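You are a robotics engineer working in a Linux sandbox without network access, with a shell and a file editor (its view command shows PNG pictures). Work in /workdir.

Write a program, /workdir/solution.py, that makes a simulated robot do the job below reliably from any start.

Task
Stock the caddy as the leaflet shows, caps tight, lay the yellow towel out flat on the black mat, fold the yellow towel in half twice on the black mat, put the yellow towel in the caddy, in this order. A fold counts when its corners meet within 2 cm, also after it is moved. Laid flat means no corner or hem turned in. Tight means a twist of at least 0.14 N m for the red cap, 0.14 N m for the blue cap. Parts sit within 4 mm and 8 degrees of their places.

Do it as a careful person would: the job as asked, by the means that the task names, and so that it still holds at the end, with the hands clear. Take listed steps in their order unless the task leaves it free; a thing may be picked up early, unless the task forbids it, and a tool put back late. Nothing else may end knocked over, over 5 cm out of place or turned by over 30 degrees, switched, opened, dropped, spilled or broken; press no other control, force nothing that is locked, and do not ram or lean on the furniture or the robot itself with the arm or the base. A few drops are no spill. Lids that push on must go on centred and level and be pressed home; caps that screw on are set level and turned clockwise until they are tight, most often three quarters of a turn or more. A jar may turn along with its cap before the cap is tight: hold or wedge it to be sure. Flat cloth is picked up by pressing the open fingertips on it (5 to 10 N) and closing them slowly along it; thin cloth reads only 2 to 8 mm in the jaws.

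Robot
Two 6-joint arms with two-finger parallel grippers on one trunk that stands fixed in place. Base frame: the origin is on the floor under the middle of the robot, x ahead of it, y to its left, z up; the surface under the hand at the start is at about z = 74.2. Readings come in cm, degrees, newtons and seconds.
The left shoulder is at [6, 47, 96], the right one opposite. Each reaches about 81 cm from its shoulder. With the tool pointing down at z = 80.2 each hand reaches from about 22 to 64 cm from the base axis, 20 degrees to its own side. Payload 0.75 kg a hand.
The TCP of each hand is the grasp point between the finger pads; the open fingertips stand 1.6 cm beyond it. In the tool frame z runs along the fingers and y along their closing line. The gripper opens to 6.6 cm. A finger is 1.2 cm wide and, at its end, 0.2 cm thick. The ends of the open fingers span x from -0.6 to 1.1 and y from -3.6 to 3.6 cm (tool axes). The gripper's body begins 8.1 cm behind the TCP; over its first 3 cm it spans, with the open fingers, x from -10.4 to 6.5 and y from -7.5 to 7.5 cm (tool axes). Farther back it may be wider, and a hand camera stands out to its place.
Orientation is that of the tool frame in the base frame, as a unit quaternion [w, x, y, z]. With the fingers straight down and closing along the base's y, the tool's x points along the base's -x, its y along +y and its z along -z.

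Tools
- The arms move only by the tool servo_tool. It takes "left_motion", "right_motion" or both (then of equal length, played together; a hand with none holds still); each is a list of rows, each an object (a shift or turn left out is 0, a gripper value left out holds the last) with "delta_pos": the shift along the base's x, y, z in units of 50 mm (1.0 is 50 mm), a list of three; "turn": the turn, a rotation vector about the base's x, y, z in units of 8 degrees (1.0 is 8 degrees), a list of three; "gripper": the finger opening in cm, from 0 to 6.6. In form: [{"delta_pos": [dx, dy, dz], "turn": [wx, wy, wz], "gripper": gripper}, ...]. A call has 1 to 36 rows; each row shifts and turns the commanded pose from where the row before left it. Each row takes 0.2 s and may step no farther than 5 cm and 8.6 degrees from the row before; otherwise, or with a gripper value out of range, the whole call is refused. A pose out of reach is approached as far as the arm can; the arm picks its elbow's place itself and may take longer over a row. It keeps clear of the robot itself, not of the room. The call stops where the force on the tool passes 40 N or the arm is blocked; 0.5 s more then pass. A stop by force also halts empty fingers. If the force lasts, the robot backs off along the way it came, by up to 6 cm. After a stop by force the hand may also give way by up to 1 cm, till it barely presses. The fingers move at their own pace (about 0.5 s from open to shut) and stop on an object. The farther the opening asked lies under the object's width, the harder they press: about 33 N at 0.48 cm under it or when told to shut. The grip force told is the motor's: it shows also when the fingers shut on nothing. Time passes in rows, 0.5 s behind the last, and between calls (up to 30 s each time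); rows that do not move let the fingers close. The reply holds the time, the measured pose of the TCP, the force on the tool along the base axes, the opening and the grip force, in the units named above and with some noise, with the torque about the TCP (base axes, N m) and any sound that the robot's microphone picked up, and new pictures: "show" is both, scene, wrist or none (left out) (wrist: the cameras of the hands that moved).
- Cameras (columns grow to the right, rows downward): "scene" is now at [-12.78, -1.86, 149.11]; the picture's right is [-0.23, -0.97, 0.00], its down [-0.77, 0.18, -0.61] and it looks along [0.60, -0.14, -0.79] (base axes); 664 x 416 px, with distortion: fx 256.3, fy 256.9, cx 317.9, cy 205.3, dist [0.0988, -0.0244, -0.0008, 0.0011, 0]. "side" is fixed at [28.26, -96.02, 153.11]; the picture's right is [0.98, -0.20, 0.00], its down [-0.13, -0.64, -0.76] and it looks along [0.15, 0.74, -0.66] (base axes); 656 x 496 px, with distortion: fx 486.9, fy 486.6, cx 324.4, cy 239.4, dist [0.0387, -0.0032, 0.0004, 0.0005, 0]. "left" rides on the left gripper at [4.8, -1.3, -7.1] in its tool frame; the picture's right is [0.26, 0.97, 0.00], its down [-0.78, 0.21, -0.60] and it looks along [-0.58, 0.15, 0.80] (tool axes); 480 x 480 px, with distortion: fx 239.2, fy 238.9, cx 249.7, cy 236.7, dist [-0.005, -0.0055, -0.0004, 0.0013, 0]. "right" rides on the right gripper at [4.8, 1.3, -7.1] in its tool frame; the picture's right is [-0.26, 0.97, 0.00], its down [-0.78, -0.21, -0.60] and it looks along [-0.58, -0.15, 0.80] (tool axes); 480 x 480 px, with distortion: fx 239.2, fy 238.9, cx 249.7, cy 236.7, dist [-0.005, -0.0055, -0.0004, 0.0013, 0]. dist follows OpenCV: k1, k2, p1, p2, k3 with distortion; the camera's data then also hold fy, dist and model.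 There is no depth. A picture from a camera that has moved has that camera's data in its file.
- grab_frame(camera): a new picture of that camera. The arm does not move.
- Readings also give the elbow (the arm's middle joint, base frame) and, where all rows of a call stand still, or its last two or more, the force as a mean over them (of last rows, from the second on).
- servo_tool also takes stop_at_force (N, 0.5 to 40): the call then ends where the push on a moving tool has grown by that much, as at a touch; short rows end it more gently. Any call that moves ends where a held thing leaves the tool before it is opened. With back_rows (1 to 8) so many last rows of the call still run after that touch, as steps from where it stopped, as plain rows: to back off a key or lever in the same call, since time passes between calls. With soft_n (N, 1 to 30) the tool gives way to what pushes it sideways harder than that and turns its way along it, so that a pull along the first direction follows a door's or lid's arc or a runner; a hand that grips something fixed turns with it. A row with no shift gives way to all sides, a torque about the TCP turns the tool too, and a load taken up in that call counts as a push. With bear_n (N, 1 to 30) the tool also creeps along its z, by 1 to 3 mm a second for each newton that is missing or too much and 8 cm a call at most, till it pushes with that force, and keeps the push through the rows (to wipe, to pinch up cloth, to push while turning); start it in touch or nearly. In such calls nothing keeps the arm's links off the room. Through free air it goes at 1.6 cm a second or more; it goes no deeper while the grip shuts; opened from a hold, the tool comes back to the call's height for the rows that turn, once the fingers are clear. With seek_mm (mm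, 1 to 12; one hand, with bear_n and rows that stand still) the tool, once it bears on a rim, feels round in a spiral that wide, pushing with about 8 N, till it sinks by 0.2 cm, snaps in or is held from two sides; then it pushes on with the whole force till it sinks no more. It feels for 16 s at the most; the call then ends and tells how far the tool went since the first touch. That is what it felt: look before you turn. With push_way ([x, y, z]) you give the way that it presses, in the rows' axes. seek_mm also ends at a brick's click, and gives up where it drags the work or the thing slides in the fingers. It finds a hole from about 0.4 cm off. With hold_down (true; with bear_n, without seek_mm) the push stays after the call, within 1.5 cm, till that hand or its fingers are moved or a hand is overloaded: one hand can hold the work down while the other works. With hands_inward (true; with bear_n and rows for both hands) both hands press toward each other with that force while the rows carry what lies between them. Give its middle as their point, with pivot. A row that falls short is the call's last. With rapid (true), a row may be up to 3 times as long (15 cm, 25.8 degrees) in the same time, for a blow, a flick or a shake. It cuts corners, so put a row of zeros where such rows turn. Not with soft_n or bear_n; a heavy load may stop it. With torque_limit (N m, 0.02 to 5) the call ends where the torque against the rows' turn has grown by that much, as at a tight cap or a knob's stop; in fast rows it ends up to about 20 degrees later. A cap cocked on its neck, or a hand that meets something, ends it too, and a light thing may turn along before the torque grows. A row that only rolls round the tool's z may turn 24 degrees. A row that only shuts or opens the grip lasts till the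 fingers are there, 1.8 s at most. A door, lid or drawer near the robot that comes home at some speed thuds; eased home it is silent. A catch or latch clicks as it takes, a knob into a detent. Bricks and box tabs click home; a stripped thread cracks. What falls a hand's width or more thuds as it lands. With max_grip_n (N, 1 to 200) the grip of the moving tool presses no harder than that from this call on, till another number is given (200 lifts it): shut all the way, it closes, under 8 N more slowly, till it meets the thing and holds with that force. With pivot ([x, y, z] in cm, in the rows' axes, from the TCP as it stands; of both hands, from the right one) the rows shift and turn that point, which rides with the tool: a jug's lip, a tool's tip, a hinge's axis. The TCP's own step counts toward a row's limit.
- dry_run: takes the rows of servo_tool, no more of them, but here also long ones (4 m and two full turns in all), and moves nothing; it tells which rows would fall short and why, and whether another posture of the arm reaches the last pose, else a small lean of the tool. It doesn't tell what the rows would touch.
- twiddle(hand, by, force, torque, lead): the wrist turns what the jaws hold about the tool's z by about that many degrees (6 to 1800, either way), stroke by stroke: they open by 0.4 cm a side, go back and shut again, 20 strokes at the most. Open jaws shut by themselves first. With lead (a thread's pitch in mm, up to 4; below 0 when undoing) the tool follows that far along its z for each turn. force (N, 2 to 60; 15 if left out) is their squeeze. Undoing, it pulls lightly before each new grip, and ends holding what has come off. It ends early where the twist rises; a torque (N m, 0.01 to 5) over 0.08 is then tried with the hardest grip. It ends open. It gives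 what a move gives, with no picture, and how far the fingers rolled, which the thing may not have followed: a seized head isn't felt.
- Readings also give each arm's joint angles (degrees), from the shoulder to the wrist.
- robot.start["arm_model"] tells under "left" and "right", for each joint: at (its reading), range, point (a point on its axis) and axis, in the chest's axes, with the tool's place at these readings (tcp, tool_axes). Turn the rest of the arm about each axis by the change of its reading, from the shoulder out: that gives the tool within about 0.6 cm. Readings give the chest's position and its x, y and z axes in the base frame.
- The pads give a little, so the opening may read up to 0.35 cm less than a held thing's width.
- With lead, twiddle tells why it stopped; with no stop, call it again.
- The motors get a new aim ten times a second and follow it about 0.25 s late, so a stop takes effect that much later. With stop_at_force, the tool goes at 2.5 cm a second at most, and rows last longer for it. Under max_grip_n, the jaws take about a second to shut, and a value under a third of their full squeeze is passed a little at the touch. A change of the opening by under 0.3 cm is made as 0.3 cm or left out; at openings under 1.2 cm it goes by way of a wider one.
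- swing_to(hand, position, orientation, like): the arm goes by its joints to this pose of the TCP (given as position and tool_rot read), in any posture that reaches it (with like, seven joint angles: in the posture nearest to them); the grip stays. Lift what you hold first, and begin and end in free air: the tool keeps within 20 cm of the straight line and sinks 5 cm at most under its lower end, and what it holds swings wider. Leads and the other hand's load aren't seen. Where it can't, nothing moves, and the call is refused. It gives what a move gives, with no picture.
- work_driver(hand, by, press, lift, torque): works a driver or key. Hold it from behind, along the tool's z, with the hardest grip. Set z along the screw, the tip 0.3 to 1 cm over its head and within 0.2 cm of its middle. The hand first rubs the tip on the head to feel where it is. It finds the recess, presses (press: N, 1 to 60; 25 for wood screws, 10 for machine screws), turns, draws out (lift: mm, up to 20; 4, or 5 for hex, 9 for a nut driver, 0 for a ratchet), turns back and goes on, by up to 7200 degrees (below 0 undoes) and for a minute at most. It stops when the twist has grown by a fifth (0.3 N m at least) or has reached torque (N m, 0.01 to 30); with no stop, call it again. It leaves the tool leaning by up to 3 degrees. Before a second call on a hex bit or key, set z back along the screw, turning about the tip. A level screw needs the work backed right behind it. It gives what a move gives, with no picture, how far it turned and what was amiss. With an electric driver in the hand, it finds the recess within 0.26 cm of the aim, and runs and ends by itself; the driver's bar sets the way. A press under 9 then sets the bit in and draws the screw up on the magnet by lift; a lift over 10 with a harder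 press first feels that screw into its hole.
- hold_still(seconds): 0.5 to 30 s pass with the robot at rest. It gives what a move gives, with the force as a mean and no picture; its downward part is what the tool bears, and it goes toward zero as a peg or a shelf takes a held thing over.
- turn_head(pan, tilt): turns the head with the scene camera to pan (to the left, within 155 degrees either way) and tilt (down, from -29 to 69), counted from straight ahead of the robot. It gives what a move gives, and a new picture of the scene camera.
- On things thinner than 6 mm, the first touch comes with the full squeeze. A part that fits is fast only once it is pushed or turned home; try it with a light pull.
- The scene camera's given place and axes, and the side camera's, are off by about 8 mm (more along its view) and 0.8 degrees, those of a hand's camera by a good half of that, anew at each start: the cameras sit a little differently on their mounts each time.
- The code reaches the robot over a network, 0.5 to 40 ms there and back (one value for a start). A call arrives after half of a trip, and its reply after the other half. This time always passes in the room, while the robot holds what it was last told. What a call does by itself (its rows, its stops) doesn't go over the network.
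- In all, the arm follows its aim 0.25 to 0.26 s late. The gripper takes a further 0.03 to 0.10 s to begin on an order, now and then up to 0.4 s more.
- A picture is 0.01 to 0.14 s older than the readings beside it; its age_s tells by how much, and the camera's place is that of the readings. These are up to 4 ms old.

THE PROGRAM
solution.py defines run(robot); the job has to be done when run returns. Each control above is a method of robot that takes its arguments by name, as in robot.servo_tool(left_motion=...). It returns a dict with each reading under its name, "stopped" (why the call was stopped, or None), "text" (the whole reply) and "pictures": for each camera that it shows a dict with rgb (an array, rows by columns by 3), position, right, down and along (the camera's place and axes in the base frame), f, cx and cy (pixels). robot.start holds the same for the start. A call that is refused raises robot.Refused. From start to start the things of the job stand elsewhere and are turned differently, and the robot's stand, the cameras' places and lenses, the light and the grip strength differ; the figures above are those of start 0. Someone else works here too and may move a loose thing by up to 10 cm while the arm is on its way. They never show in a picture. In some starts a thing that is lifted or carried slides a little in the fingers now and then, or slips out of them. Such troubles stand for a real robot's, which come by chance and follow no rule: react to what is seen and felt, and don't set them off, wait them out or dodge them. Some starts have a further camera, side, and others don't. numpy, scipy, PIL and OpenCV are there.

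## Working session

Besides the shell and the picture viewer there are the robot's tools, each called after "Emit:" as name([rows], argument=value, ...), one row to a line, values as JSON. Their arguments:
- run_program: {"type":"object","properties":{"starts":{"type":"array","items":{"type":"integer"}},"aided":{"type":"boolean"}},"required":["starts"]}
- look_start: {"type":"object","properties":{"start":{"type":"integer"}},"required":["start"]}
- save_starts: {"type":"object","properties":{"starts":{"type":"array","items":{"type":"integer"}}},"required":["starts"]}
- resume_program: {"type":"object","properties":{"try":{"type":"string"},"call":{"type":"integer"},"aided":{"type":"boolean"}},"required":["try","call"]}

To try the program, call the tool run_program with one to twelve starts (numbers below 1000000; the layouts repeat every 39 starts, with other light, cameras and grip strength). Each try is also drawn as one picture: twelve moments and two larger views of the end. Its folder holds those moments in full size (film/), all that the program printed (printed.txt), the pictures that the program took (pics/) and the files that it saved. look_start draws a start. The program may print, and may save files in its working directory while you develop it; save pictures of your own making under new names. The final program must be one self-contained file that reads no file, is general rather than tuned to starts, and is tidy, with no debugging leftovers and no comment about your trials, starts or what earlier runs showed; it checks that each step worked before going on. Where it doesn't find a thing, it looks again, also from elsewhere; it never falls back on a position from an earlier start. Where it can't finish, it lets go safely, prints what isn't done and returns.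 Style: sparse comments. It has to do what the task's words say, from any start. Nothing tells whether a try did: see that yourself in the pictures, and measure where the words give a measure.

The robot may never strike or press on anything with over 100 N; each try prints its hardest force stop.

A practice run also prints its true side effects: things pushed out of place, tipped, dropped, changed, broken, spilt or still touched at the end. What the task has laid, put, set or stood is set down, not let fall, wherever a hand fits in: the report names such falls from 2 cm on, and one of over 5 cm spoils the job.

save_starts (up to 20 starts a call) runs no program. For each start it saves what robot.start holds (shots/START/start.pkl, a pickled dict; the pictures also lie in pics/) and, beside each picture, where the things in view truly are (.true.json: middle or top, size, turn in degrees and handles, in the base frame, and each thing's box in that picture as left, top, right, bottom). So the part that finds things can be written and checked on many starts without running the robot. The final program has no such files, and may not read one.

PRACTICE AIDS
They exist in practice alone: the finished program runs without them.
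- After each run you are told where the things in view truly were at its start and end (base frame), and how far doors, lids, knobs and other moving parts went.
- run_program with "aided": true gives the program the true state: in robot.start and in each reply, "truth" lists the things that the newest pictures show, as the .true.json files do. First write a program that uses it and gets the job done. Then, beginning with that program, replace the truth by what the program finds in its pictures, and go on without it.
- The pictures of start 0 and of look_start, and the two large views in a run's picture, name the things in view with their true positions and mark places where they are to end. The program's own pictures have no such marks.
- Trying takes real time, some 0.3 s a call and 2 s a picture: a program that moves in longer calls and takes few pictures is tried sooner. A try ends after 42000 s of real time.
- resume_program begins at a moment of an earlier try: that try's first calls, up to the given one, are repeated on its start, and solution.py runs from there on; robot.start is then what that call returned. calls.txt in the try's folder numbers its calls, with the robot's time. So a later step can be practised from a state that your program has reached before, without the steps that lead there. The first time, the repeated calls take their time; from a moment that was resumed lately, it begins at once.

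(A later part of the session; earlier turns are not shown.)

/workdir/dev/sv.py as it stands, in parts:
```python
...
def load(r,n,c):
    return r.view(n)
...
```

```bash
cd /workdir && cat dev/foot.py dev/top.py dev/build.sh dev/res.sh dev/lib.py dev/cr.py dev/wv.py dev/tx.py; ls runs | tail -30
```

```text
# ---- development harness
import pickle, traceback, time as _time
LOG, TRUTH, NOTES = [], {}, []
np.set_printoptions(suppress=True, precision=2, linewidth=200)
def _fmt(a):
    if isinstance(a, (float, np.floating)): return '%.2f' % a
    if isinstance(a, np.ndarray) and a.ndim == 1: return '[' + ' '.join('%.2f' % x for x in a) + ']'
    return str(a).replace('\n', ' ')
def note(*a):
    NOTES.append('%d %s' % (len(LOG) - 1, ' '.join(map(_fmt, a))))
    if ECHO: print(NOTES[-1])
ECHO = False
def truth(name, key):
    return np.array(TRUTH[name][key], float) if name in TRUTH and key in TRUTH[name] else np.full(3, np.nan)
def _tn(part): return part.colour + (' cap' if part.kind == 'cap' else ' sample bottle')
def foot_of(part): return truth(_tn(part), 'centre') - part.height / 2 * UP
def well_of(part): return at_height(truth('black mat', 'top') + vec(7.97, -36.5 + (5.79 if part.colour == 'red' else -5.79), 0), CADDY_TOP)
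def yaws(part): return 'yaw cap %s bottle %s tilt %s' % (truth(part.colour + ' cap', 'yaw'), truth(part.colour + ' sample bottle', 'yaw'), truth(part.colour + ' cap', 'tilt'))
OPT = {"rounds": 7, "tries": 1, "shake": 0}
def choose(rig):
    rng = np.random.default_rng(int(abs(rig.left.offsets[5]) * 1e6))
    OPT.update(shake=int(rng.integers(2)))
    note("OPT", OPT)
def towel():
    t = TRUTH.get('yellow towel', {})
    return 'open %s top %s own %s' % (t.get('lies_open'), t.get('top_z'), str(t.get('own_corners')).replace(' ', ''))
def report(tag, shape): note('@' + tag, shape.area, towel())
def snap(rig, arm, tag):
    rig.picture(arm.name if arm else 'scene')
    if not arm:
        try: rig.picture('side')
        except Exception: pass
    note('@' + tag, arm.name if arm else '', towel())
class _Tap:
    def __init__(self, robot):
        self._r, self.Refused, self.start = robot, robot.Refused, robot.start
        self._keep('start', {}, robot.start)
    def _keep(self, name, args, reply):
        r = dict(reply); r['pictures'] = {c: {k: v for k, v in p.items() if k != 'rgb'} for c, p in reply.get('pictures', {}).items()}
        LOG.append({'call': name, 'args': args, 'reply': r, 'real': _time.time()})
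        for t in reply.get('truth') or []: TRUTH[t['name']] = t
    def __getattr__(self, name):
        def call(**args):
            reply = getattr(self._r, name)(**args); self._keep(name, args, reply); return reply
        return call
_run = run
def run(robot):
    try:
        _run(_Tap(robot))
    except Exception:
        note('EXC', traceback.format_exc()); print(traceback.format_exc()[-330:])
    finally:
        if not ECHO:
            pickle.dump(LOG, open('log.pkl', 'wb')); open('notes.txt', 'w').write('\n'.join(NOTES) + '\n')
# usage: top.py run_start:n,n,n ... : top-down charts of scene pictures with true corners
exec(open('/workdir/dev/lib.py').read())
ims=[];CELL=float(os.environ.get('CELL',0.2))
for a in sys.argv[1:]:
    run,ns=a.split(':'); r=Replay(run)
    if not ns[0].isdigit(): ns=','.join(l.split()[0] for l in open(r.dir+'/notes.txt') if l.split()[1:2] and l.split()[1] in ['@'+t for t in ns.split(',')])
    for n in filter(None,ns.split(',')):
        v=r.view(int(n)); s=spot_towel(v); c=s.inside.mean(0) if s else r.mat.p[:2]; ch=Chart(c-24,c+24,CELL)
        im=np.dstack([ch.lay(v,v.rgb[...,k].astype(np.float32),CLOTH) for k in (2,1,0)]); im=np.ascontiguousarray(np.clip(im,0,255).astype(np.uint8)[::-1,::-1])
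        H=im.shape[0]; px=lambda p:(int(H-1-(p[1]-ch.low[1])/CELL),int(H-1-(p[0]-ch.low[0])/CELL))
        t=TRUTH.get('yellow towel',{})
        for k,p in enumerate(t.get('own_corners',[])): cv2.circle(im,px(p),2,(0,0,255) if p[2]<75.2 else (255,0,0),-1)
        cv2.putText(im,f"{run.split('start')[1]}:{n} {t.get('lies_open')}",(3,12),0,.42,(255,255,255),1); ims.append(im)
cols=int(os.environ.get('C',6)); ims=[cv2.resize(i,ims[0].shape[1::-1]) for i in ims]; ims+=[0*ims[0]]*(-len(ims)%cols)
cv2.imwrite('/workdir/v/a.png',np.vstack([np.hstack(ims[i:i+cols]) for i in range(0,len(ims),cols)]))
#!/bin/bash
# dev/build.sh [main file] -> dev build;  dev/build.sh final -> clean build
cd /workdir
if [ "$1" = final ]; then cat src/[1-9]*.py | grep -v '#dbg' > solution.py
else cat src/[1-8]*.py ${1:-src/90_main.py} dev/foot.py > solution.py; fi
python3 -c "import ast;ast.parse(open('solution.py').read())" && wc -l solution.py
#!/bin/bash
# dev/res.sh CALRUN exp.py : dev build for resume_program; exp.py defines go(rig, mat, folder)
cd /workdir
python3 - "$1" <<'PY' > /tmp/res_head.py
import sys,pickle,os
exec(open('/workdir/dev/lib.py').read())
import io,contextlib
with contextlib.redirect_stdout(io.StringIO()): r=Replay(sys.argv[1])
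d=pickle.load(open(r.dir+'/cal.pkl','rb'))
print('CAL_RUN=%r'%sys.argv[1])
print('CAL=%r'%pickle.dumps(d,0))
print('''
def run(robot):
    d=pickle.loads(CAL); rig=Rig(robot); mat=Pose(*d['mat']); rig.scene_error,rig.scene_cast=d['scene']
    for a in rig.arms: a.offsets,m,a.cast=d[a.name]; a.mount=Pose(*m)
    pickle.dump(d,open('cal.pkl','wb'))
    go(rig,mat,Folder(rig,mat))
''')
PY
cat /tmp/res_head.py $2 > /tmp/res_main.py
dev/build.sh /tmp/res_main.py
import sys, glob, pickle, json, os
sys.path.insert(0,'/workdir/dev')
from mont import mont
for _f in sorted(glob.glob('/workdir/src/[1-8]*.py')):
    exec(compile(open(_f).read(),_f,'exec'))
np.set_printoptions(suppress=True,precision=2,linewidth=200)
def rawpose(p): return Pose(np.array(p['position'],float),Rotation.from_matrix(np.column_stack([p['right'],p['down'],p['along']])).as_matrix())
def rawview(p): return View(p,rawpose(p),colour_cast(p['rgb']))
def shot(s): return pickle.load(open(f'/workdir/shots/{s}/start.pkl','rb'))
def truths(s,c='scene'): return {t['name']:t for t in json.load(open(f'/workdir/shots/{s}/pics/000_{c}.true.json'))['things']}
def show(v): return np.ascontiguousarray(np.clip(v.rgb[...,::-1],0,255).astype(np.uint8))
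def dots(im,px,col=(0,255,255),r=1):
    for a in np.asarray(px).reshape(-1,2):
        if abs(a).max()<5000: cv2.circle(im,(int(a[0]*16),int(a[1]*16)),r*12,col,-1,cv2.LINE_AA,4)
    return im
_run_=None
def run(robot): pass
exec(compile(open('/workdir/dev/foot.py').read(),'foot','exec'))
ECHO=True
class Replay:
    Refused=RuntimeError
    def __init__(self,name,quiet=True):
        global ECHO
        self.dir=f'/workdir/runs/{name}'; self.log=pickle.load(open(self.dir+'/log.pkl','rb')); self.n=0
        self.files={}
        for c in('left','right','scene','side'):
            ns=[n for n,e in enumerate(self.log) if c in e['reply']['pictures']]; fs=sorted(glob.glob(f'{self.dir}/pics/*_{c}.png'),key=lambda f:int(os.path.basename(f).split('_')[0]))
            assert len(ns)==len(fs),(c,len(ns),len(fs))
            for n,f in zip(ns,fs): self.files[n,c]=f
        self.start=self.reply(0); TRUTH.clear(); LOG.append({})
        self.rig=Rig(self); ECHO=not quiet
        f=self.dir+'/cal.pkl'
        if os.path.exists(f):
            d=pickle.load(open(f,'rb')); self.mat=Pose(*d['mat']); self.rig.scene_error,self.rig.scene_cast=d['scene']
            for a in self.rig.arms: a.offsets,m,a.cast=d[a.name]; a.mount=Pose(*m)
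        else:
            self.mat=self.rig.calibrate(); d={'mat':tuple(self.mat),'scene':(self.rig.scene_error,self.rig.scene_cast)}
            for a in self.rig.arms: d[a.name]=(a.offsets,tuple(a.mount),a.cast)
            pickle.dump(d,open(f,'wb'))
        ECHO=True
    def reply(self,n):
        r=dict(self.log[n]['reply']); r['pictures']={c:{**p,'rgb':np.ascontiguousarray(cv2.imread(self.files[n,c])[...,::-1])} for c,p in r['pictures'].items()}
        for t in r.get('truth') or []: TRUTH[t['name']]=t
        return r
    def __getattr__(self,name):
        def call(**k):
            self.n+=1; LOG.append({}); return self.reply(self.n)
        return call
    def seek(self,n):
        """state just before call n"""
        k=n-1
        while 'left_position' not in self.log[k]['reply']: k-=1
        self.rig.note(self.log[k]['reply']); self.n=n-1
        for e in self.log[:n]:
            for t in e['reply'].get('truth') or []: TRUTH[t['name']]=t
    def view(self,n):
        self.seek(n); c=next(iter(self.log[n]['reply']['pictures']))
        return self.rig.overview() if c=='scene' else self.rig.look(getattr(self.rig,c))
    def grabs(self,cam=None): return [n for n,e in enumerate(self.log) if e['call']=='grab_frame' and cam in(None,e['args']['camera'])]
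def draw(v,edges,col=(0,255,255),im=None):
    im=show(v) if im is None else im
    for e in edges: dots(im,e[2],col)
    return im
def crops(run,items,cols=4,size=(400,300)):
    r=Replay(run); ims=[]
    for it in items:
        n,box=(it,None) if isinstance(it,int) else it
        (c,f),=[(c,f) for (k,c),f in r.files.items() if k==n]
        im=cv2.imread(f); box=box or {'scene':(220,160,480,355),'side':(150,130,470,370)}.get(c,(0,0,480,360))
        im=cv2.resize(im[box[1]:box[3],box[0]:box[2]],size,interpolation=cv2.INTER_CUBIC); cv2.putText(im,f'{n} {c}',(4,14),0,.5,(255,255,255),1); ims.append(im)
    ims+=[0*ims[0]]*(-len(ims)%cols)
    cv2.imwrite('/workdir/v/a.png',np.vstack([np.hstack(ims[i:i+cols]) for i in range(0,len(ims),cols)]))
exec(open('/workdir/dev/lib.py').read())
crops(sys.argv[1],[int(a) for a in sys.argv[2:]],int(os.environ.get('C',4)))
# usage: wv.py run_start n n n ... : raw pictures of these calls
exec(open('/workdir/dev/lib.py').read())
r=Replay(sys.argv[1]); fs=[];lab=[]
for a in sys.argv[2:]:
    for (n,c),f in r.files.items():
        if n==int(a): fs.append(f); lab.append(f'{n} {c}')
mont(fs,'v/a.png',int(os.environ.get('C',4)),int(os.environ.get('W',400)),lab)
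import pickle,sys
L=pickle.load(open(f'/workdir/runs/{sys.argv[1]}/log.pkl','rb'))
for n in map(int,sys.argv[2:]):
    e=L[n]; r=e['reply']; print('--',n,e['call'],{k:(len(v) if 'motion' in k else v) for k,v in e['args'].items()},'aim',{k:v[0].round(1).tolist() for k,v in e.get('aim',{}).items()})
    print(' | '.join(l for l in r['text'].split('\n') if not any(w in l for w in('tool_rot','torque','chest','head','elbow','finger_force','allow'))))
026_start10
027_start10
028_start10
029_start10
030_start10
031_start10
032_start10
033_start10
034_start10
035_start10
036_start12
036_start13
036_start14
036_start15
036_start16
036_start17
036_start18
036_start19
036_start20
036_start21
036_start4
036_start6
037_start22
037_start23
037_start24
037_start25
037_start26
037_start27
037_start4
037_start6
```

```bash
cd /workdir && C=8 CELL=0.24 python3 dev/top.py 036_start4:survey 036_start14:survey 036_start18:survey 036_start20:survey && for s in 4 14 18 20; do echo "== $s"; grep -E "^[0-9]+ (state|folded|stowed|FAIL|@survey|@peeled|OPT|ends|end |grip)" runs/036_start$s/notes.txt | cut -c1-260 | tail -22; done
```

```text
== 4
398 @survey 1048.06 open 0.94 top 76.7 own [[35.3,-17.2,74.3],[65.7,-13.6,75.5],[65.9,15.5,74.1],[33.7,15.4,74.1]]
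398 state 1048.06 3.04 [32.06 32.66 29.36 32.00] [44.23 44.91] [118.10 106.99 132.13 115.18] 2.09 False
410 grip [2.47 -1.02 0.00] 0.18 30.30
410 grip [2.18 1.27 0.00] 0.15 9.00
430 @survey 1108.44 open 0.99 top 75.8 own [[26.2,-27.3,74.3],[57.8,-26.0,74.6],[58.2,5.3,74.3],[25.6,4.5,74.7]]
430 state 1108.44 1.04 [32.02 32.27 31.79 32.01] [44.92 45.64] [123.95 125.70 130.96 112.25] 1.36 True
442 grip [2.40 -1.16 0.00] 0.18 8.90
442 grip [2.40 1.26 0.00] 0.15 29.60
453 ends [28.89 -18.51 74.40] [58.67 -17.90 74.40]
466 @survey 564.06 open 0.51 top 75.5 own [[59.4,-19.1,75.3],[58.3,-19.0,75.1],[27.6,-20.8,74.3],[27.2,-19.3,75.0]]
466 folded 564.06 0.62 [16.27 31.77 15.28 33.50] 0.75 [28.25 -20.75] [60.00 -19.75] [61.00 -4.50] [27.50 -4.50]
476 grip [3.30 2.67 0.00] 0.24 30.00
491 grip [2.44 -1.21 0.00] 0.21 29.80
498 end [52.31 -7.02 74.40] [2.44 -1.21 0.00] [50.82 -7.84 74.40]
499 end [49.41 -21.77 74.40] [3.30 2.67 0.00] [47.89 -20.08 74.40]
512 @survey 292.69 open 0.26 top 77.6 own [[49.0,-22.4,74.3],[49.6,-19.8,74.6],[47.5,-22.1,74.9],[51.0,-21.9,76.1]]
512 folded 292.69 -4.40 [16.50 16.03 14.83 17.71] 0.94 [36.50 -21.50] [52.50 -22.50] [54.00 -7.75] [36.50 -5.00]
523 grip [-1.38 1.89 0.00] 0.27 9.60
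525 @peeled right open 0.25 top 82.4 own [[49.7,-22.0,74.9],[50.5,-20.7,75.3],[47.8,-19.7,80.3],[49.5,-20.0,82.4]]
537 @survey 261.88 open 0.26 top 79.7 own [[44.2,-32.3,75.5],[42.2,-31.0,75.1],[43.0,-51.4,74.5],[46.0,-52.0,75.7]]
537 stowed 261.88 [0.03 6.91 0.00] 20.72
537 FAIL the towel doesn't lie in the caddy
== 14
275 grip [2.64 -0.87 0.00] 0.20 5.60
295 @survey 977.69 open 0.89 top 76.3 own [[60.7,14.9,74.9],[63.4,-16.8,75.5],[36.7,-19.3,74.3],[33.5,12.5,74.2]]
295 state 977.69 6.24 [31.20 29.40 31.82 28.47] [42.46 43.09] [126.28 117.51 120.44 111.67] 1.16 False
307 grip [2.63 -0.96 0.00] 0.15 30.70
307 grip [2.20 1.34 0.00] 0.20 6.60
326 @survey 1069.94 open 0.97 top 75.7 own [[58.5,2.3,74.3],[57.7,-30.1,75.2],[26.5,-29.1,75.4],[25.9,2.1,74.3]]
326 state 1069.94 0.00 [30.79 31.27 31.50 32.75] [43.67 45.61] [137.98 109.91 129.79 111.67] 1.23 True
338 grip [2.60 -1.40 0.00] 0.20 6.00
338 grip [2.27 0.97 0.00] 0.20 3.70
349 ends [30.47 -18.63 74.40] [59.63 -17.78 74.40]
359 @survey 557.88 open 0.51 top 75.7 own [[28.9,-21.1,74.3],[61.1,-20.0,74.4],[60.5,-19.3,75.3],[29.1,-19.8,74.5]]
359 folded 557.88 1.55 [15.78 32.30 14.75 33.51] 0.98 [29.00 -20.75] [61.25 -19.00] [61.50 -4.25] [28.00 -5.00]
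369 grip [3.22 2.74 0.00] 0.25 30.90
384 grip [2.48 -1.14 0.00] 0.17 30.70
391 end [50.87 -5.97 74.40] [2.48 -1.14 0.00] [49.39 -6.80 74.40]
392 end [51.12 -20.42 74.40] [3.22 2.74 0.00] [49.57 -18.74 74.40]
406 @survey 295.81 open 0.26 top 76.1 own [[51.8,-21.6,75.4],[51.1,-22.2,74.3],[50.6,-21.9,74.9],[52.9,-20.9,75.1]]
406 folded 295.81 1.74 [16.32 16.37 15.05 16.52] 1.00 [37.00 -22.75] [53.25 -20.75] [52.00 -5.75] [35.50 -6.50]
417 grip [-1.63 1.59 0.00] 0.40 30.80
419 @peeled right open 0.23 top 82.6 own [[50.3,-21.9,81.4],[51.0,-22.3,74.5],[49.1,-20.8,80.9],[50.3,-20.6,79.4]]
431 @survey 192.25 open 0.22 top 79.9 own [[45.6,-57.7,76.6],[29.1,-48.5,74.5],[44.0,-56.7,75.5],[45.5,-56.3,74.7]]
431 stowed 192.25 [1.20 1.47 0.00] 9.60
== 18
377 grip [2.85 -0.85 0.00] 0.24 7.10
396 @survey 1064.81 open 0.98 top 75.3 own [[32.4,-14.0,75.1],[63.8,-14.4,74.8],[65.5,15.8,75.3],[35.0,18.2,75.2]]
396 state 1064.81 -2.65 [31.62 32.52 31.02 30.80] [44.80 44.25] [120.44 125.12 111.08 119.27] 1.52 False
408 grip [2.58 -1.49 0.00] 0.20 4.40
408 grip [2.47 0.87 0.00] 0.20 7.10
428 @survey 1083.31 open 0.98 top 75.2 own [[25.8,-29.3,74.7],[57.2,-28.8,74.8],[58.0,2.5,75.2],[26.3,2.2,75.2]]
428 state 1083.31 0.00 [31.29 32.50 31.75 31.50] [45.45 44.37] [117.51 132.13 116.35 128.62] 1.08 True
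440 grip [2.51 -1.20 0.00] 0.15 24.10
440 grip [2.51 1.25 0.00] 0.18 24.10
451 ends [29.83 -18.61 74.40] [59.33 -18.08 74.40]
464 @survey 563.38 open 0.52 top 75.5 own [[60.3,-18.9,75.5],[59.6,-19.3,74.3],[28.4,-20.6,74.3],[28.4,-19.3,75.5]]
464 folded 563.38 1.15 [15.85 32.05 15.00 33.76] 1.13 [29.00 -21.00] [61.00 -19.25] [61.00 -4.25] [27.25 -5.25]
474 grip [3.17 2.58 0.00] 0.22 23.90
489 grip [2.51 -1.21 0.00] 0.18 24.10
496 end [51.64 -4.58 74.40] [2.51 -1.21 0.00] [50.16 -5.43 74.40]
497 end [51.14 -19.88 74.40] [3.17 2.58 0.00] [49.61 -18.28 74.40]
511 @survey 284.44 open 0.26 top 77.2 own [[51.2,-19.5,75.3],[51.3,-20.1,74.3],[52.3,-18.1,75.3],[53.5,-16.4,74.3]]
511 folded 284.44 2.86 [16.27 14.58 16.01 14.80] 1.92 [37.50 -21.25] [52.00 -19.75] [51.50 -3.75] [36.75 -5.00]
522 grip [-1.53 1.59 0.00] 0.51 17.60
524 @peeled right open 0.2 top 83.0 own [[48.8,-18.1,81.4],[49.3,-18.5,79.1],[50.0,-18.8,81.4],[49.4,-17.8,78.9]]
536 @survey 201.00 open 0.19 top 79.3 own [[43.8,-62.3,76.0],[44.9,-61.0,74.7],[45.7,-61.8,76.3],[45.4,-59.9,74.9]]
536 stowed 201.00 [1.18 -1.33 0.00] 10.10
== 20
298 @survey 1040.75 open 0.96 top 76.1 own [[35.5,19.9,74.2],[34.6,-11.8,74.9],[66.2,-13.3,74.2],[63.6,15.7,75.3]]
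298 state 1040.75 -2.49 [31.26 30.81 30.75 30.10] [42.10 44.78] [152.59 129.79 130.96 102.31] 1.40 False
310 grip [2.14 -1.18 0.00] 0.21 3.00
310 grip [2.57 1.14 0.00] 0.18 22.00
331 @survey 1069.06 open 0.98 top 76.2 own [[26.0,-2.7,75.1],[24.6,-34.1,74.3],[57.0,-36.4,74.3],[55.7,-5.1,76.2]]
331 state 1069.06 -2.34 [30.80 32.10 32.51 31.01] [44.41 44.95] [109.33 119.85 126.87 111.67] 1.35 True
343 grip [2.29 -1.35 0.00] 0.44 21.70
343 grip [2.49 0.96 0.00] 0.18 22.10
354 ends [30.11 -16.57 74.40] [60.04 -16.83 74.40]
367 @survey 544.50 open 0.5 top 75.8 own [[28.8,-19.8,75.6],[59.3,-18.1,74.5],[60.4,-18.4,74.3],[28.3,-18.6,74.3]]
367 folded 544.50 0.00 [14.50 32.75 14.51 33.50] 1.33 [29.00 -18.25] [61.75 -18.00] [62.25 -3.50] [28.75 -3.75]
377 grip [3.29 2.60 0.00] 0.28 8.50
392 grip [2.45 -1.02 0.00] 0.00 17.00
402 grip [3.10 -1.11 0.00] 0.21 22.20
409 end [51.81 -6.30 74.40] [3.10 -1.11 0.00] [50.31 -7.02 74.40]
410 end [49.91 -20.50 74.40] [3.29 2.60 0.00] [48.41 -18.81 74.40]
424 @survey 284.88 open 0.27 top 76.8 own [[52.1,-21.4,74.5],[48.4,-20.2,74.4],[49.6,-20.7,74.3],[48.7,-21.2,76.0]]
424 folded 284.88 -2.44 [15.70 17.30 16.03 13.77] 1.43 [35.00 -20.00] [52.25 -21.25] [51.25 -5.25] [37.50 -4.50]
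435 grip [-1.59 1.69 0.00] 0.28 6.70
437 @peeled right open 0.23 top 83.6 own [[49.3,-20.9,80.4],[46.5,-18.2,80.3],[47.7,-19.5,80.6],[47.8,-19.7,82.0]]
449 @survey 203.06 open 0.2 top 78.1 own [[45.4,-66.1,74.5],[41.5,-63.6,74.7],[43.3,-65.2,74.5],[42.9,-66.4,75.4]]
449 stowed 203.06 [-0.30 0.33 0.00] 8.92
```

View /workdir/v/a.png

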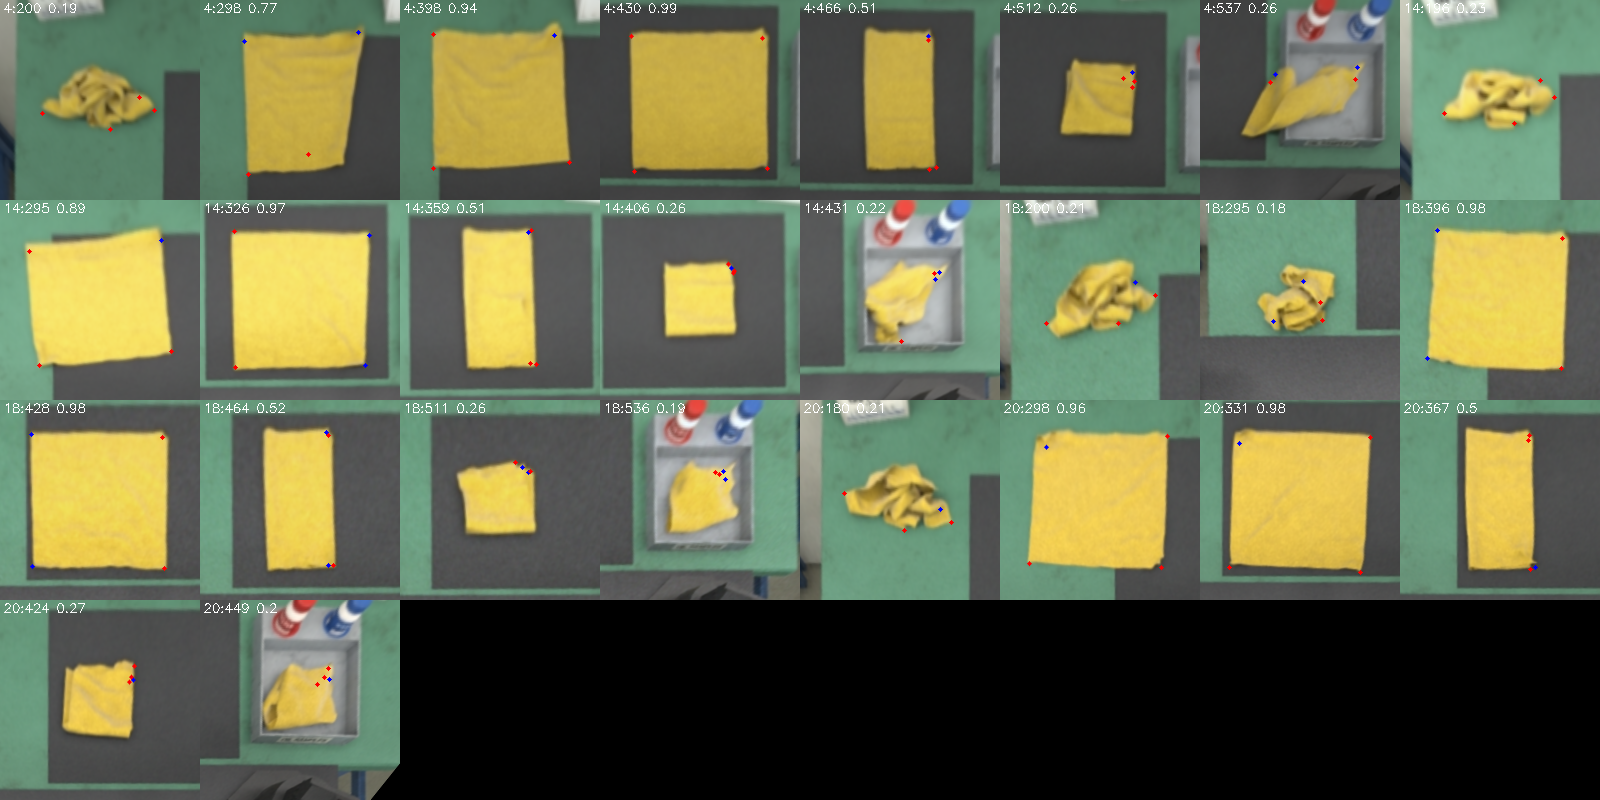

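```bash
cd /workdir && cat > dev/trace.py <<'E'
import sys,re,json
# usage: trace.py run_start from to
for a in sys.argv[1:]:
    run,lo,hi=a.split(':'); print('==',run)
    last=None
    for l in open(f'/workdir/runs/{run}/notes.txt'):
        w=l.split()
        if not w[0].isdigit() or not int(lo)<=int(w[0])<=int(hi): continue
        if w[1][0]=='@':
            c=json.loads(l[l.index('own ')+4:])
            print(w[0],w[1].ljust(9),(w[2] if w[2] in('left','right') else '').ljust(5),'  '.join('%5.1f %5.1f %4.1f'%(p[0],p[1],p[2]-74.2) for p in c))
        elif w[1] in('grip','end','ends','open','FAIL','RESYNC','folded'): print(l.strip()[:130])
E
python3 dev/trace.py 036_start4:466:512 036_start14:359:406 036_start18:464:511 036_start20:367:424
```

```text
== 036_start4
466 @survey          59.4 -19.1  1.1   58.3 -19.0  0.9   27.6 -20.8  0.1   27.2 -19.3  0.8
466 folded 564.06 0.62 [16.27 31.77 15.28 33.50] 0.75 [28.25 -20.75] [60.00 -19.75] [61.00 -4.50] [27.50 -4.50]
475 @shut     right  59.4 -19.2  1.0   58.4 -19.0  0.9   29.6 -20.4  0.1   29.8 -19.0  0.2
476 grip [3.30 2.67 0.00] 0.24 30.00
478 @lifted   right  58.4 -19.7  2.2   58.4 -19.6  1.2   29.4 -21.4  3.8   29.4 -19.8  4.1
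481 @leant    right  58.3 -19.7  2.2   58.4 -19.6  1.2   29.0 -20.5  1.9   29.4 -19.3  2.7
490 @shut     left   58.3 -19.7  2.2   58.4 -19.6  1.2   28.9 -20.6  1.8   29.3 -19.4  2.7
491 grip [2.44 -1.21 0.00] 0.21 29.80
494 @drawn           49.0 -22.3  0.5   49.6 -20.0  1.0   21.7 -20.6  8.9   22.2 -19.3  9.6
497 @over            49.0 -22.3  0.4   49.6 -20.0  1.0   41.5 -20.1  4.7   42.2 -18.8  4.8
498 end [52.31 -7.02 74.40] [2.44 -1.21 0.00] [50.82 -7.84 74.40]
499 end [49.41 -21.77 74.40] [3.30 2.67 0.00] [47.89 -20.08 74.40]Traceback (most recent call last):
  File "/workdir/dev/trace.py", line 10, in <module>
    c=json.loads(l[l.index('own ')+4:])
    return _default_decoder.decode(s)
           ~~~~~~~~~~~~~~~~~~~~~~~^^^
    obj, end = self.raw_decode(s, idx=_w(s, 0).end())
               ~~~~~~~~~~~~~~~^^^^^^^^^^^^^^^^^^^^^^^
    raise JSONDecodeError("Expecting value", s, err.value) from None
json.decoder.JSONDecodeError: Expecting value: line 1 column 1 (char 0)
```

```bash
cd /workdir && sed -i "s/c=json.loads(l\[l.index('own ')+4:\])/c=eval(l[l.index('own ')+4:]) or []/" dev/trace.py && python3 dev/trace.py 036_start4:497:512 036_start14:359:406 036_start18:464:511 036_start20:367:424; python3 - <<'E'
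import pickle
L=pickle.load(open('/workdir/runs/036_start14/log.pkl','rb'))
for t in L[406]['reply']['truth']: print(t)
E
```

```text
== 036_start4
497 @over            49.0 -22.3  0.4   49.6 -20.0  1.0   41.5 -20.1  4.7   42.2 -18.8  4.8
498 end [52.31 -7.02 74.40] [2.44 -1.21 0.00] [50.82 -7.84 74.40]
499 end [49.41 -21.77 74.40] [3.30 2.67 0.00] [47.89 -20.08 74.40]
{'name': 'red sample bottle', 'centre': [52.6, -43.8, 78.7], 'size': [4.8, 4.8, 8.6], 'yaw': -53.0, 'tilt': 0, 'foot_top_z': [74.4, 83.0]}
{'name': 'blue sample bottle', 'centre': [52.6, -55.3, 78.7], 'size': [4.8, 4.8, 8.6], 'yaw': -125.0, 'tilt': 0, 'foot_top_z': [74.4, 83.0]}
{'name': 'red cap', 'centre': [52.6, -43.8, 82.9], 'size': [4.2, 4.2, 1.6], 'yaw': 148.0, 'tilt': 0, 'foot_top_z': [82.1, 83.7]}
{'name': 'blue cap', 'centre': [52.6, -55.3, 82.9], 'size': [4.2, 4.2, 1.6], 'yaw': 113.0, 'tilt': 0, 'foot_top_z': [82.1, 83.7]}
{'name': 'yellow towel', 'centre': [44.0, -14.2, 74.7], 'corners': [[36.2, -22.6, 74.5], [52.9, -20.9, 75.1], [52.1, -6.1, 75.9], [35.8, -6.2, 74.3]], 'top_z': 76.1, 'own_corners': [[51.8, -21.6, 75.4], [51.1, -22.2, 74.3], [50.6, -21.9, 74.9], [52.9, -20.9, 75.1]], 'lies_open': 0.26}
{'name': 'black mat', 'top': [44.5, -13.0, 74.2], 'size': [44.0, 42.0], 'yaw': -90.0}
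{'name': 'caddy', 'top': [38.1, -49.5, 74.4], 'size': [21.6, 21.6], 'yaw': -90.0}
{'name': 'caddy', 'centre': [41.6, -49.5, 75.8], 'size': [22.6, 29.6, 3.6], 'yaw': -90.0, 'tilt': 0, 'foot_top_z': [74.0, 77.6]}Traceback (most recent call last):
  File "/workdir/dev/trace.py", line 10, in <module>
    c=eval(l[l.index('own ')+4:]) or []
      ~~~~^^^^^^^^^^^^^^^^^^^^^^^
  File "<string>", line 1
    right open 0.23 top 78.0 own [[49.1,-22.4,74.3],[49.6,-20.0,75.1],[46.9,-22.2,75.1],[47.6,-20.9,75.2]]
          ^^^^
SyntaxError: invalid syntax
```

```bash
cd /workdir && sed -i "s/l.index('own ')/l.rindex('own ')/" dev/trace.py && python3 dev/trace.py 036_start4:497:512 036_start14:359:406 036_start18:464:511 036_start20:367:424
```

```text
== 036_start4
497 @over            49.0 -22.3  0.4   49.6 -20.0  1.0   41.5 -20.1  4.7   42.2 -18.8  4.8
498 end [52.31 -7.02 74.40] [2.44 -1.21 0.00] [50.82 -7.84 74.40]
499 end [49.41 -21.77 74.40] [3.30 2.67 0.00] [47.89 -20.08 74.40]
504 @down     right  49.1 -22.4  0.1   49.6 -20.0  0.9   46.9 -22.2  0.9   47.6 -20.9  1.0
505 @down     left   49.1 -22.4  0.1   49.6 -20.0  0.9   46.9 -22.2  0.9   47.6 -20.9  1.0
506 open [0.10 0.02 -0.05] [-0.26 -0.27 0.08]
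508 @freed    right  49.0 -22.4  0.1   49.6 -19.8  0.4   47.5 -22.1  0.7   51.0 -21.9  1.9
509 @freed    left   49.0 -22.4  0.1   49.6 -19.8  0.4   47.5 -22.1  0.7   51.0 -21.9  1.9
512 @survey          49.0 -22.4  0.1   49.6 -19.8  0.4   47.5 -22.1  0.7   51.0 -21.9  1.9
512 folded 292.69 -4.40 [16.50 16.03 14.83 17.71] 0.94 [36.50 -21.50] [52.50 -22.50] [54.00 -7.75] [36.50 -5.00]
== 036_start14
359 @survey          28.9 -21.1  0.1   61.1 -20.0  0.2   60.5 -19.3  1.1   29.1 -19.8  0.3
359 folded 557.88 1.55 [15.78 32.30 14.75 33.51] 0.98 [29.00 -20.75] [61.25 -19.00] [61.50 -4.25] [28.00 -5.00]
368 @shut     right  31.2 -19.9  1.8   61.1 -20.0  0.2   60.7 -19.5  1.1   31.2 -19.0  2.0
369 grip [3.22 2.74 0.00] 0.25 30.90
371 @lifted   right  31.6 -20.4  5.4   61.1 -20.0  0.1   60.8 -19.5  1.1   31.0 -19.5  5.6
374 @leant    right  31.3 -21.0  3.5   61.1 -20.0  0.1   60.8 -19.5  1.1   31.2 -20.2  4.1
383 @shut     left   31.2 -21.1  3.4   61.1 -20.0  0.1   60.8 -19.5  1.0   31.1 -20.3  4.1
384 grip [2.48 -1.14 0.00] 0.17 30.70
387 @drawn           23.0 -21.3 10.3   51.2 -22.0  0.1   50.5 -21.8  1.1   22.7 -20.6 10.9
390 @over            43.6 -20.6  5.5   51.1 -22.0  0.1   50.5 -21.8  1.2   42.7 -20.1  6.2
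391 end [50.87 -5.97 74.40] [2.48 -1.14 0.00] [49.39 -6.80 74.40]
392 end [51.12 -20.42 74.40] [3.22 2.74 0.00] [49.57 -18.74 74.40]
398 @down     right  50.8 -21.2  1.7   51.1 -22.2  0.1   50.6 -21.9  0.5   49.8 -20.8  2.5
399 @down     left   50.8 -21.2  1.7   51.1 -22.2  0.1   50.6 -21.9  0.6   49.8 -20.8  2.5
400 open [0.56 -1.30 -0.44] [0.96 0.93 -0.15]
402 @freed    right  51.8 -21.6  1.2   51.1 -22.2  0.1   50.6 -21.9  0.7   52.9 -20.9  0.9
403 @freed    left   51.8 -21.6  1.2   51.1 -22.2  0.1   50.6 -21.9  0.7   52.9 -20.9  0.9
406 @survey          51.8 -21.6  1.2   51.1 -22.2  0.1   50.6 -21.9  0.7   52.9 -20.9  0.9
406 folded 295.81 1.74 [16.32 16.37 15.05 16.52] 1.00 [37.00 -22.75] [53.25 -20.75] [52.00 -5.75] [35.50 -6.50]
== 036_start18
464 @survey          60.3 -18.9  1.3   59.6 -19.3  0.1   28.4 -20.6  0.1   28.4 -19.3  1.3
464 folded 563.38 1.15 [15.85 32.05 15.00 33.76] 1.13 [29.00 -21.00] [61.00 -19.25] [61.00 -4.25] [27.25 -5.25]
473 @shut     right  60.3 -18.9  1.3   59.6 -19.3  0.1   30.7 -20.4  0.1   31.0 -19.4  1.2
474 grip [3.17 2.58 0.00] 0.22 23.90
476 @lifted   right  60.3 -18.9  1.3   59.6 -19.3  0.1   29.9 -21.4  3.4   30.7 -20.4  4.6
479 @leant    right  60.3 -18.9  1.3   59.6 -19.3  0.1   29.3 -20.2  1.2   30.7 -20.3  2.1
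488 @shut     left   60.2 -18.8  1.2   59.6 -19.3  0.1   29.4 -20.2  1.2   30.8 -20.2  2.1
489 grip [2.51 -1.21 0.00] 0.18 24.10
492 @drawn           50.7 -19.3  1.1   51.3 -19.8  0.1   21.4 -20.3  8.9   22.6 -20.1  9.9
495 @over            50.7 -19.3  1.1   51.3 -19.8  0.1   42.6 -20.0  5.2   42.8 -19.7  4.8
496 end [51.64 -4.58 74.40] [2.51 -1.21 0.00] [50.16 -5.43 74.40]
497 end [51.14 -19.88 74.40] [3.17 2.58 0.00] [49.61 -18.28 74.40]
503 @down     right  50.9 -19.4  0.9   51.3 -19.8  0.1   49.3 -20.1  0.9   49.8 -19.5  1.1
504 @down     left   50.9 -19.4  0.9   51.3 -19.8  0.1   49.3 -20.1  0.9   49.8 -19.5  1.1
505 open [0.70 -1.59 -0.37] [1.81 1.67 -0.29]
507 @freed    right  51.2 -19.5  1.1   51.3 -20.1  0.1   52.3 -18.1  1.1   53.5 -16.4  0.1
508 @freed    left   51.2 -19.5  1.1   51.3 -20.1  0.1   52.3 -18.1  1.1   53.5 -16.4  0.1
511 @survey          51.2 -19.5  1.1   51.3 -20.1  0.1   52.3 -18.1  1.1   53.5 -16.4  0.1
511 folded 284.44 2.86 [16.27 14.58 16.01 14.80] 1.92 [37.50 -21.25] [52.00 -19.75] [51.50 -3.75] [36.75 -5.00]
== 036_start20
367 @survey          28.8 -19.8  1.4   59.3 -18.1  0.3   60.4 -18.4  0.1   28.3 -18.6  0.1
367 folded 544.50 0.00 [14.50 32.75 14.51 33.50] 1.33 [29.00 -18.25] [61.75 -18.00] [62.25 -3.50] [28.75 -3.75]
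376 @shut     right  30.0 -17.8  3.0   59.3 -18.1  0.3   60.4 -18.4  0.1   29.7 -17.7  0.8
377 grip [3.29 2.60 0.00] 0.28 8.50
379 @lifted   right  30.1 -18.3  6.6   59.2 -18.1  0.3   60.3 -18.4  0.1   30.1 -18.5  4.5
382 @leant    right  30.1 -19.3  4.4   59.0 -18.2  0.3   60.2 -18.4  0.1   30.1 -18.3  2.4
391 @shut     left   30.0 -19.4  4.3   59.0 -18.2  0.3   60.2 -18.4  0.1   30.0 -18.4  2.4
392 grip [2.45 -1.02 0.00] 0.00 17.00
401 @shut     left   29.9 -19.5  4.4   59.0 -18.2  0.3   60.2 -18.4  0.1   29.9 -18.5  2.4
402 grip [3.10 -1.11 0.00] 0.21 22.20
405 @drawn           21.8 -19.3 11.5   48.2 -20.6  0.3   49.6 -20.7  0.1   21.7 -18.3  9.6
408 @over            41.6 -19.2  6.5   48.2 -20.6  0.3   49.6 -20.7  0.1   41.6 -18.2  4.7
409 end [51.81 -6.30 74.40] [3.10 -1.11 0.00] [50.31 -7.02 74.40]
410 end [49.91 -20.50 74.40] [3.29 2.60 0.00] [48.41 -18.81 74.40]
416 @down     right  47.6 -21.8  3.0   48.3 -20.5  0.2   49.6 -20.7  0.1   47.4 -20.8  0.9
417 @down     left   47.6 -21.8  3.0   48.3 -20.5  0.2   49.6 -20.7  0.1   47.4 -20.8  0.9
418 open [0.54 -1.23 -0.14] [2.01 1.67 0.02]
420 @freed    right  52.1 -21.4  0.3   48.4 -20.3  0.2   49.6 -20.7  0.1   48.7 -21.2  1.8
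421 @freed    left   52.1 -21.4  0.3   48.4 -20.3  0.2   49.6 -20.7  0.1   48.7 -21.2  1.8
424 @survey          52.1 -21.4  0.3   48.4 -20.2  0.2   49.6 -20.7  0.1   48.7 -21.2  1.8
424 folded 284.88 -2.44 [15.70 17.30 16.03 13.77] 1.43 [35.00 -20.00] [52.25 -21.25] [51.25 -5.25] [37.50 -4.50]
```

```bash
cd /workdir && C=8 CELL=0.24 python3 dev/top.py 036_start12:survey 036_start15:survey 036_start16:survey 036_start19:survey 036_start21:survey && for s in 12 15 16 19 21 6; do echo "== $s"; grep -E "^[0-9]+ (state|FAIL|OPT)" runs/036_start$s/notes.txt | cut -c1-170 ; done
```

```text
== 12
16 OPT {'rounds': 7, 'tries': 1, 'shake': 1}
221 state 209.44 43.88 [3.13 19.90 12.12 23.66] [25.18 19.93] [112.25 117.51 95.30 121.61] 3.46 False
308 FAIL stopped in row 1 (left hand): the held thing left the tool; the commanded pose is now the measured one
318 state 306.56 3.95 [19.04 15.77 12.26 18.00] [25.14 19.76] [115.76 160.19 132.72 136.81] 3.69 False
405 FAIL stopped in row 1 (right hand): the held thing left the tool; the commanded pose is now the measured one
415 state 218.94 -28.44 [14.76 12.82 11.65 18.61] [19.41 21.13] [119.85 129.79 95.88 97.64] 1.67 False
517 state 1041.88 -2.16 [31.81 32.31 29.26 31.32] [42.80 45.32] [126.87 104.65 142.07 119.27] 2.04 False
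558 state 1076.00 -2.49 [31.54 32.35 30.75 31.42] [43.25 45.84] [118.10 102.90 147.33 112.25] 2.10 True
582 FAIL the towel is not in the fingers
594 state 663.19 -5.53 [31.89 24.88 26.31 19.57] [31.35 40.57] [126.28 94.71 154.35 115.18] 1.63 False
692 state 1054.00 -1.19 [30.00 31.83 31.00 32.27] [42.83 45.61] [124.53 121.61 118.68 109.33] 1.71 False
723 state 1028.00 -2.73 [30.77 29.38 31.56 32.31] [42.46 45.14] [144.41 124.53 116.35 106.41] 1.51 True
723 FAIL the towel doesn't come to lie flat
== 15
16 OPT {'rounds': 7, 'tries': 1, 'shake': 0}
203 state 269.50 -22.31 [17.16 11.75 23.17 10.45] [19.72 25.56] [145.58 125.70 142.65 127.45] 3.09 False
290 FAIL stopped in row 1 (left hand): the held thing left the tool; the commanded pose is now the measured one
302 state 214.19 0.00 [12.07 17.07 8.78 15.66] [19.17 19.46] [142.07 140.32 142.07 130.38] 2.18 False
398 state 866.12 0.66 [21.75 31.62 27.56 33.14] [41.45 39.71] [148.50 123.36 91.79 118.10] 3.02 False
498 state 1056.00 -5.19 [30.85 31.57 31.77 30.20] [42.41 45.49] [111.08 119.27 132.72 126.28] 1.56 False
528 state 1081.19 -4.16 [30.54 31.01 31.39 32.41] [43.38 45.23] [123.36 125.12 108.75 111.67] 1.42 False
588 state 1054.62 -3.37 [30.75 29.34 31.30 30.55] [42.45 43.77] [153.18 121.61 104.65 136.81] 2.37 True
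618 state 1078.56 1.79 [32.00 32.60 28.91 29.04] [44.47 42.03] [120.44 144.41 125.12 125.12] 3.09 False
649 state 1064.81 2.23 [30.80 32.03 29.36 31.12] [44.47 42.71] [118.68 139.15 126.28 103.48] 3.05 True
649 FAIL the towel doesn't come to lie flat
== 16
16 OPT {'rounds': 7, 'tries': 1, 'shake': 1}
213 state 251.75 -9.87 [25.25 3.26 19.93 12.06] [21.03 25.71] [122.19 137.39 142.07 113.42] 4.08 False
310 state 798.38 -0.64 [22.30 29.03 27.27 31.00] [36.65 40.87] [151.42 108.16 119.27 128.62] 2.53 False
408 state 801.38 -2.49 [21.25 32.81 26.75 31.80] [37.26 42.85] [134.47 80.10 113.42 109.33] 2.71 False
554 state 1043.50 -0.87 [31.01 32.52 30.03 30.57] [42.63 45.08] [114.59 108.16 154.35 114.01] 1.20 False
587 state 1062.12 -4.24 [31.00 29.61 31.25 30.33] [41.55 44.80] [141.49 107.58 154.93 114.59] 2.18 True
629 state 1069.12 -4.40 [31.25 29.65 31.51 30.37] [41.56 45.20] [156.10 111.08 157.27 116.93] 2.25 True
660 state 1078.38 5.95 [31.30 32.96 29.49 30.70] [45.10 42.85] [117.51 143.24 109.91 159.61] 2.33 False
693 state 1046.38 8.03 [27.59 32.96 29.88 30.92] [44.67 41.13] [116.93 136.22 120.44 130.96] 3.15 False
693 FAIL the towel doesn't come to lie flat
== 19
16 OPT {'rounds': 7, 'tries': 1, 'shake': 0}
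20 FAIL the red bottle is not where it was
204 state 249.56 -4.76 [24.25 11.52 20.98 5.30] [25.50 22.27] [111.08 121.61 123.95 125.70] 4.97 False
292 FAIL stopped in row 1 (left hand): the held thing left the tool; the commanded pose is now the measured one
302 state 338.31 0.00 [22.95 18.78 10.03 13.68] [24.46 19.80] [100.56 170.72 178.32 115.76] 3.12 False
313 FAIL stopped in row 5 (right hand): the arm was blocked (arm near the robot's body); the commanded pose is now the measured one
316 state 338.81 0.00 [22.95 20.69 9.03 13.68] [24.46 20.04] [100.56 149.67 177.73 115.76] 3.12 False
403 FAIL stopped in row 1 (left hand): the held thing left the tool; the commanded pose is now the measured one
413 state 201.25 -45.00 [14.84 6.39 14.53 14.15] [16.28 18.62] [163.12 101.73 117.51 137.98] 4.17 False
508 state 856.44 -3.95 [29.36 29.68 29.54 23.09] [40.62 38.14] [120.44 111.67 105.24 151.42] 2.16 False
538 state 1066.19 -2.34 [32.08 32.04 29.27 31.04] [43.12 44.80] [112.84 117.51 133.30 116.93] 2.31 False
578 state 1063.19 -2.73 [30.79 31.87 31.75 30.30] [43.00 45.14] [122.78 116.93 144.41 112.84] 2.00 True
608 state 1064.38 2.54 [32.25 31.35 31.29 30.04] [44.99 43.33] [116.93 128.04 124.53 139.73] 1.86 False
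608 FAIL the towel doesn't come to lie flat
== 21
16 OPT {'rounds': 7, 'tries': 1, 'shake': 0}
152 FAIL the red cap doesn't sit on its bottle
== 6
16 OPT {'rounds': 7, 'tries': 1, 'shake': 0}
207 FAIL stopped in row 1 (right hand): the force on the tool passed its limit at 40 N (the readings are from after the stop); the commanded pose is now the measured one
```

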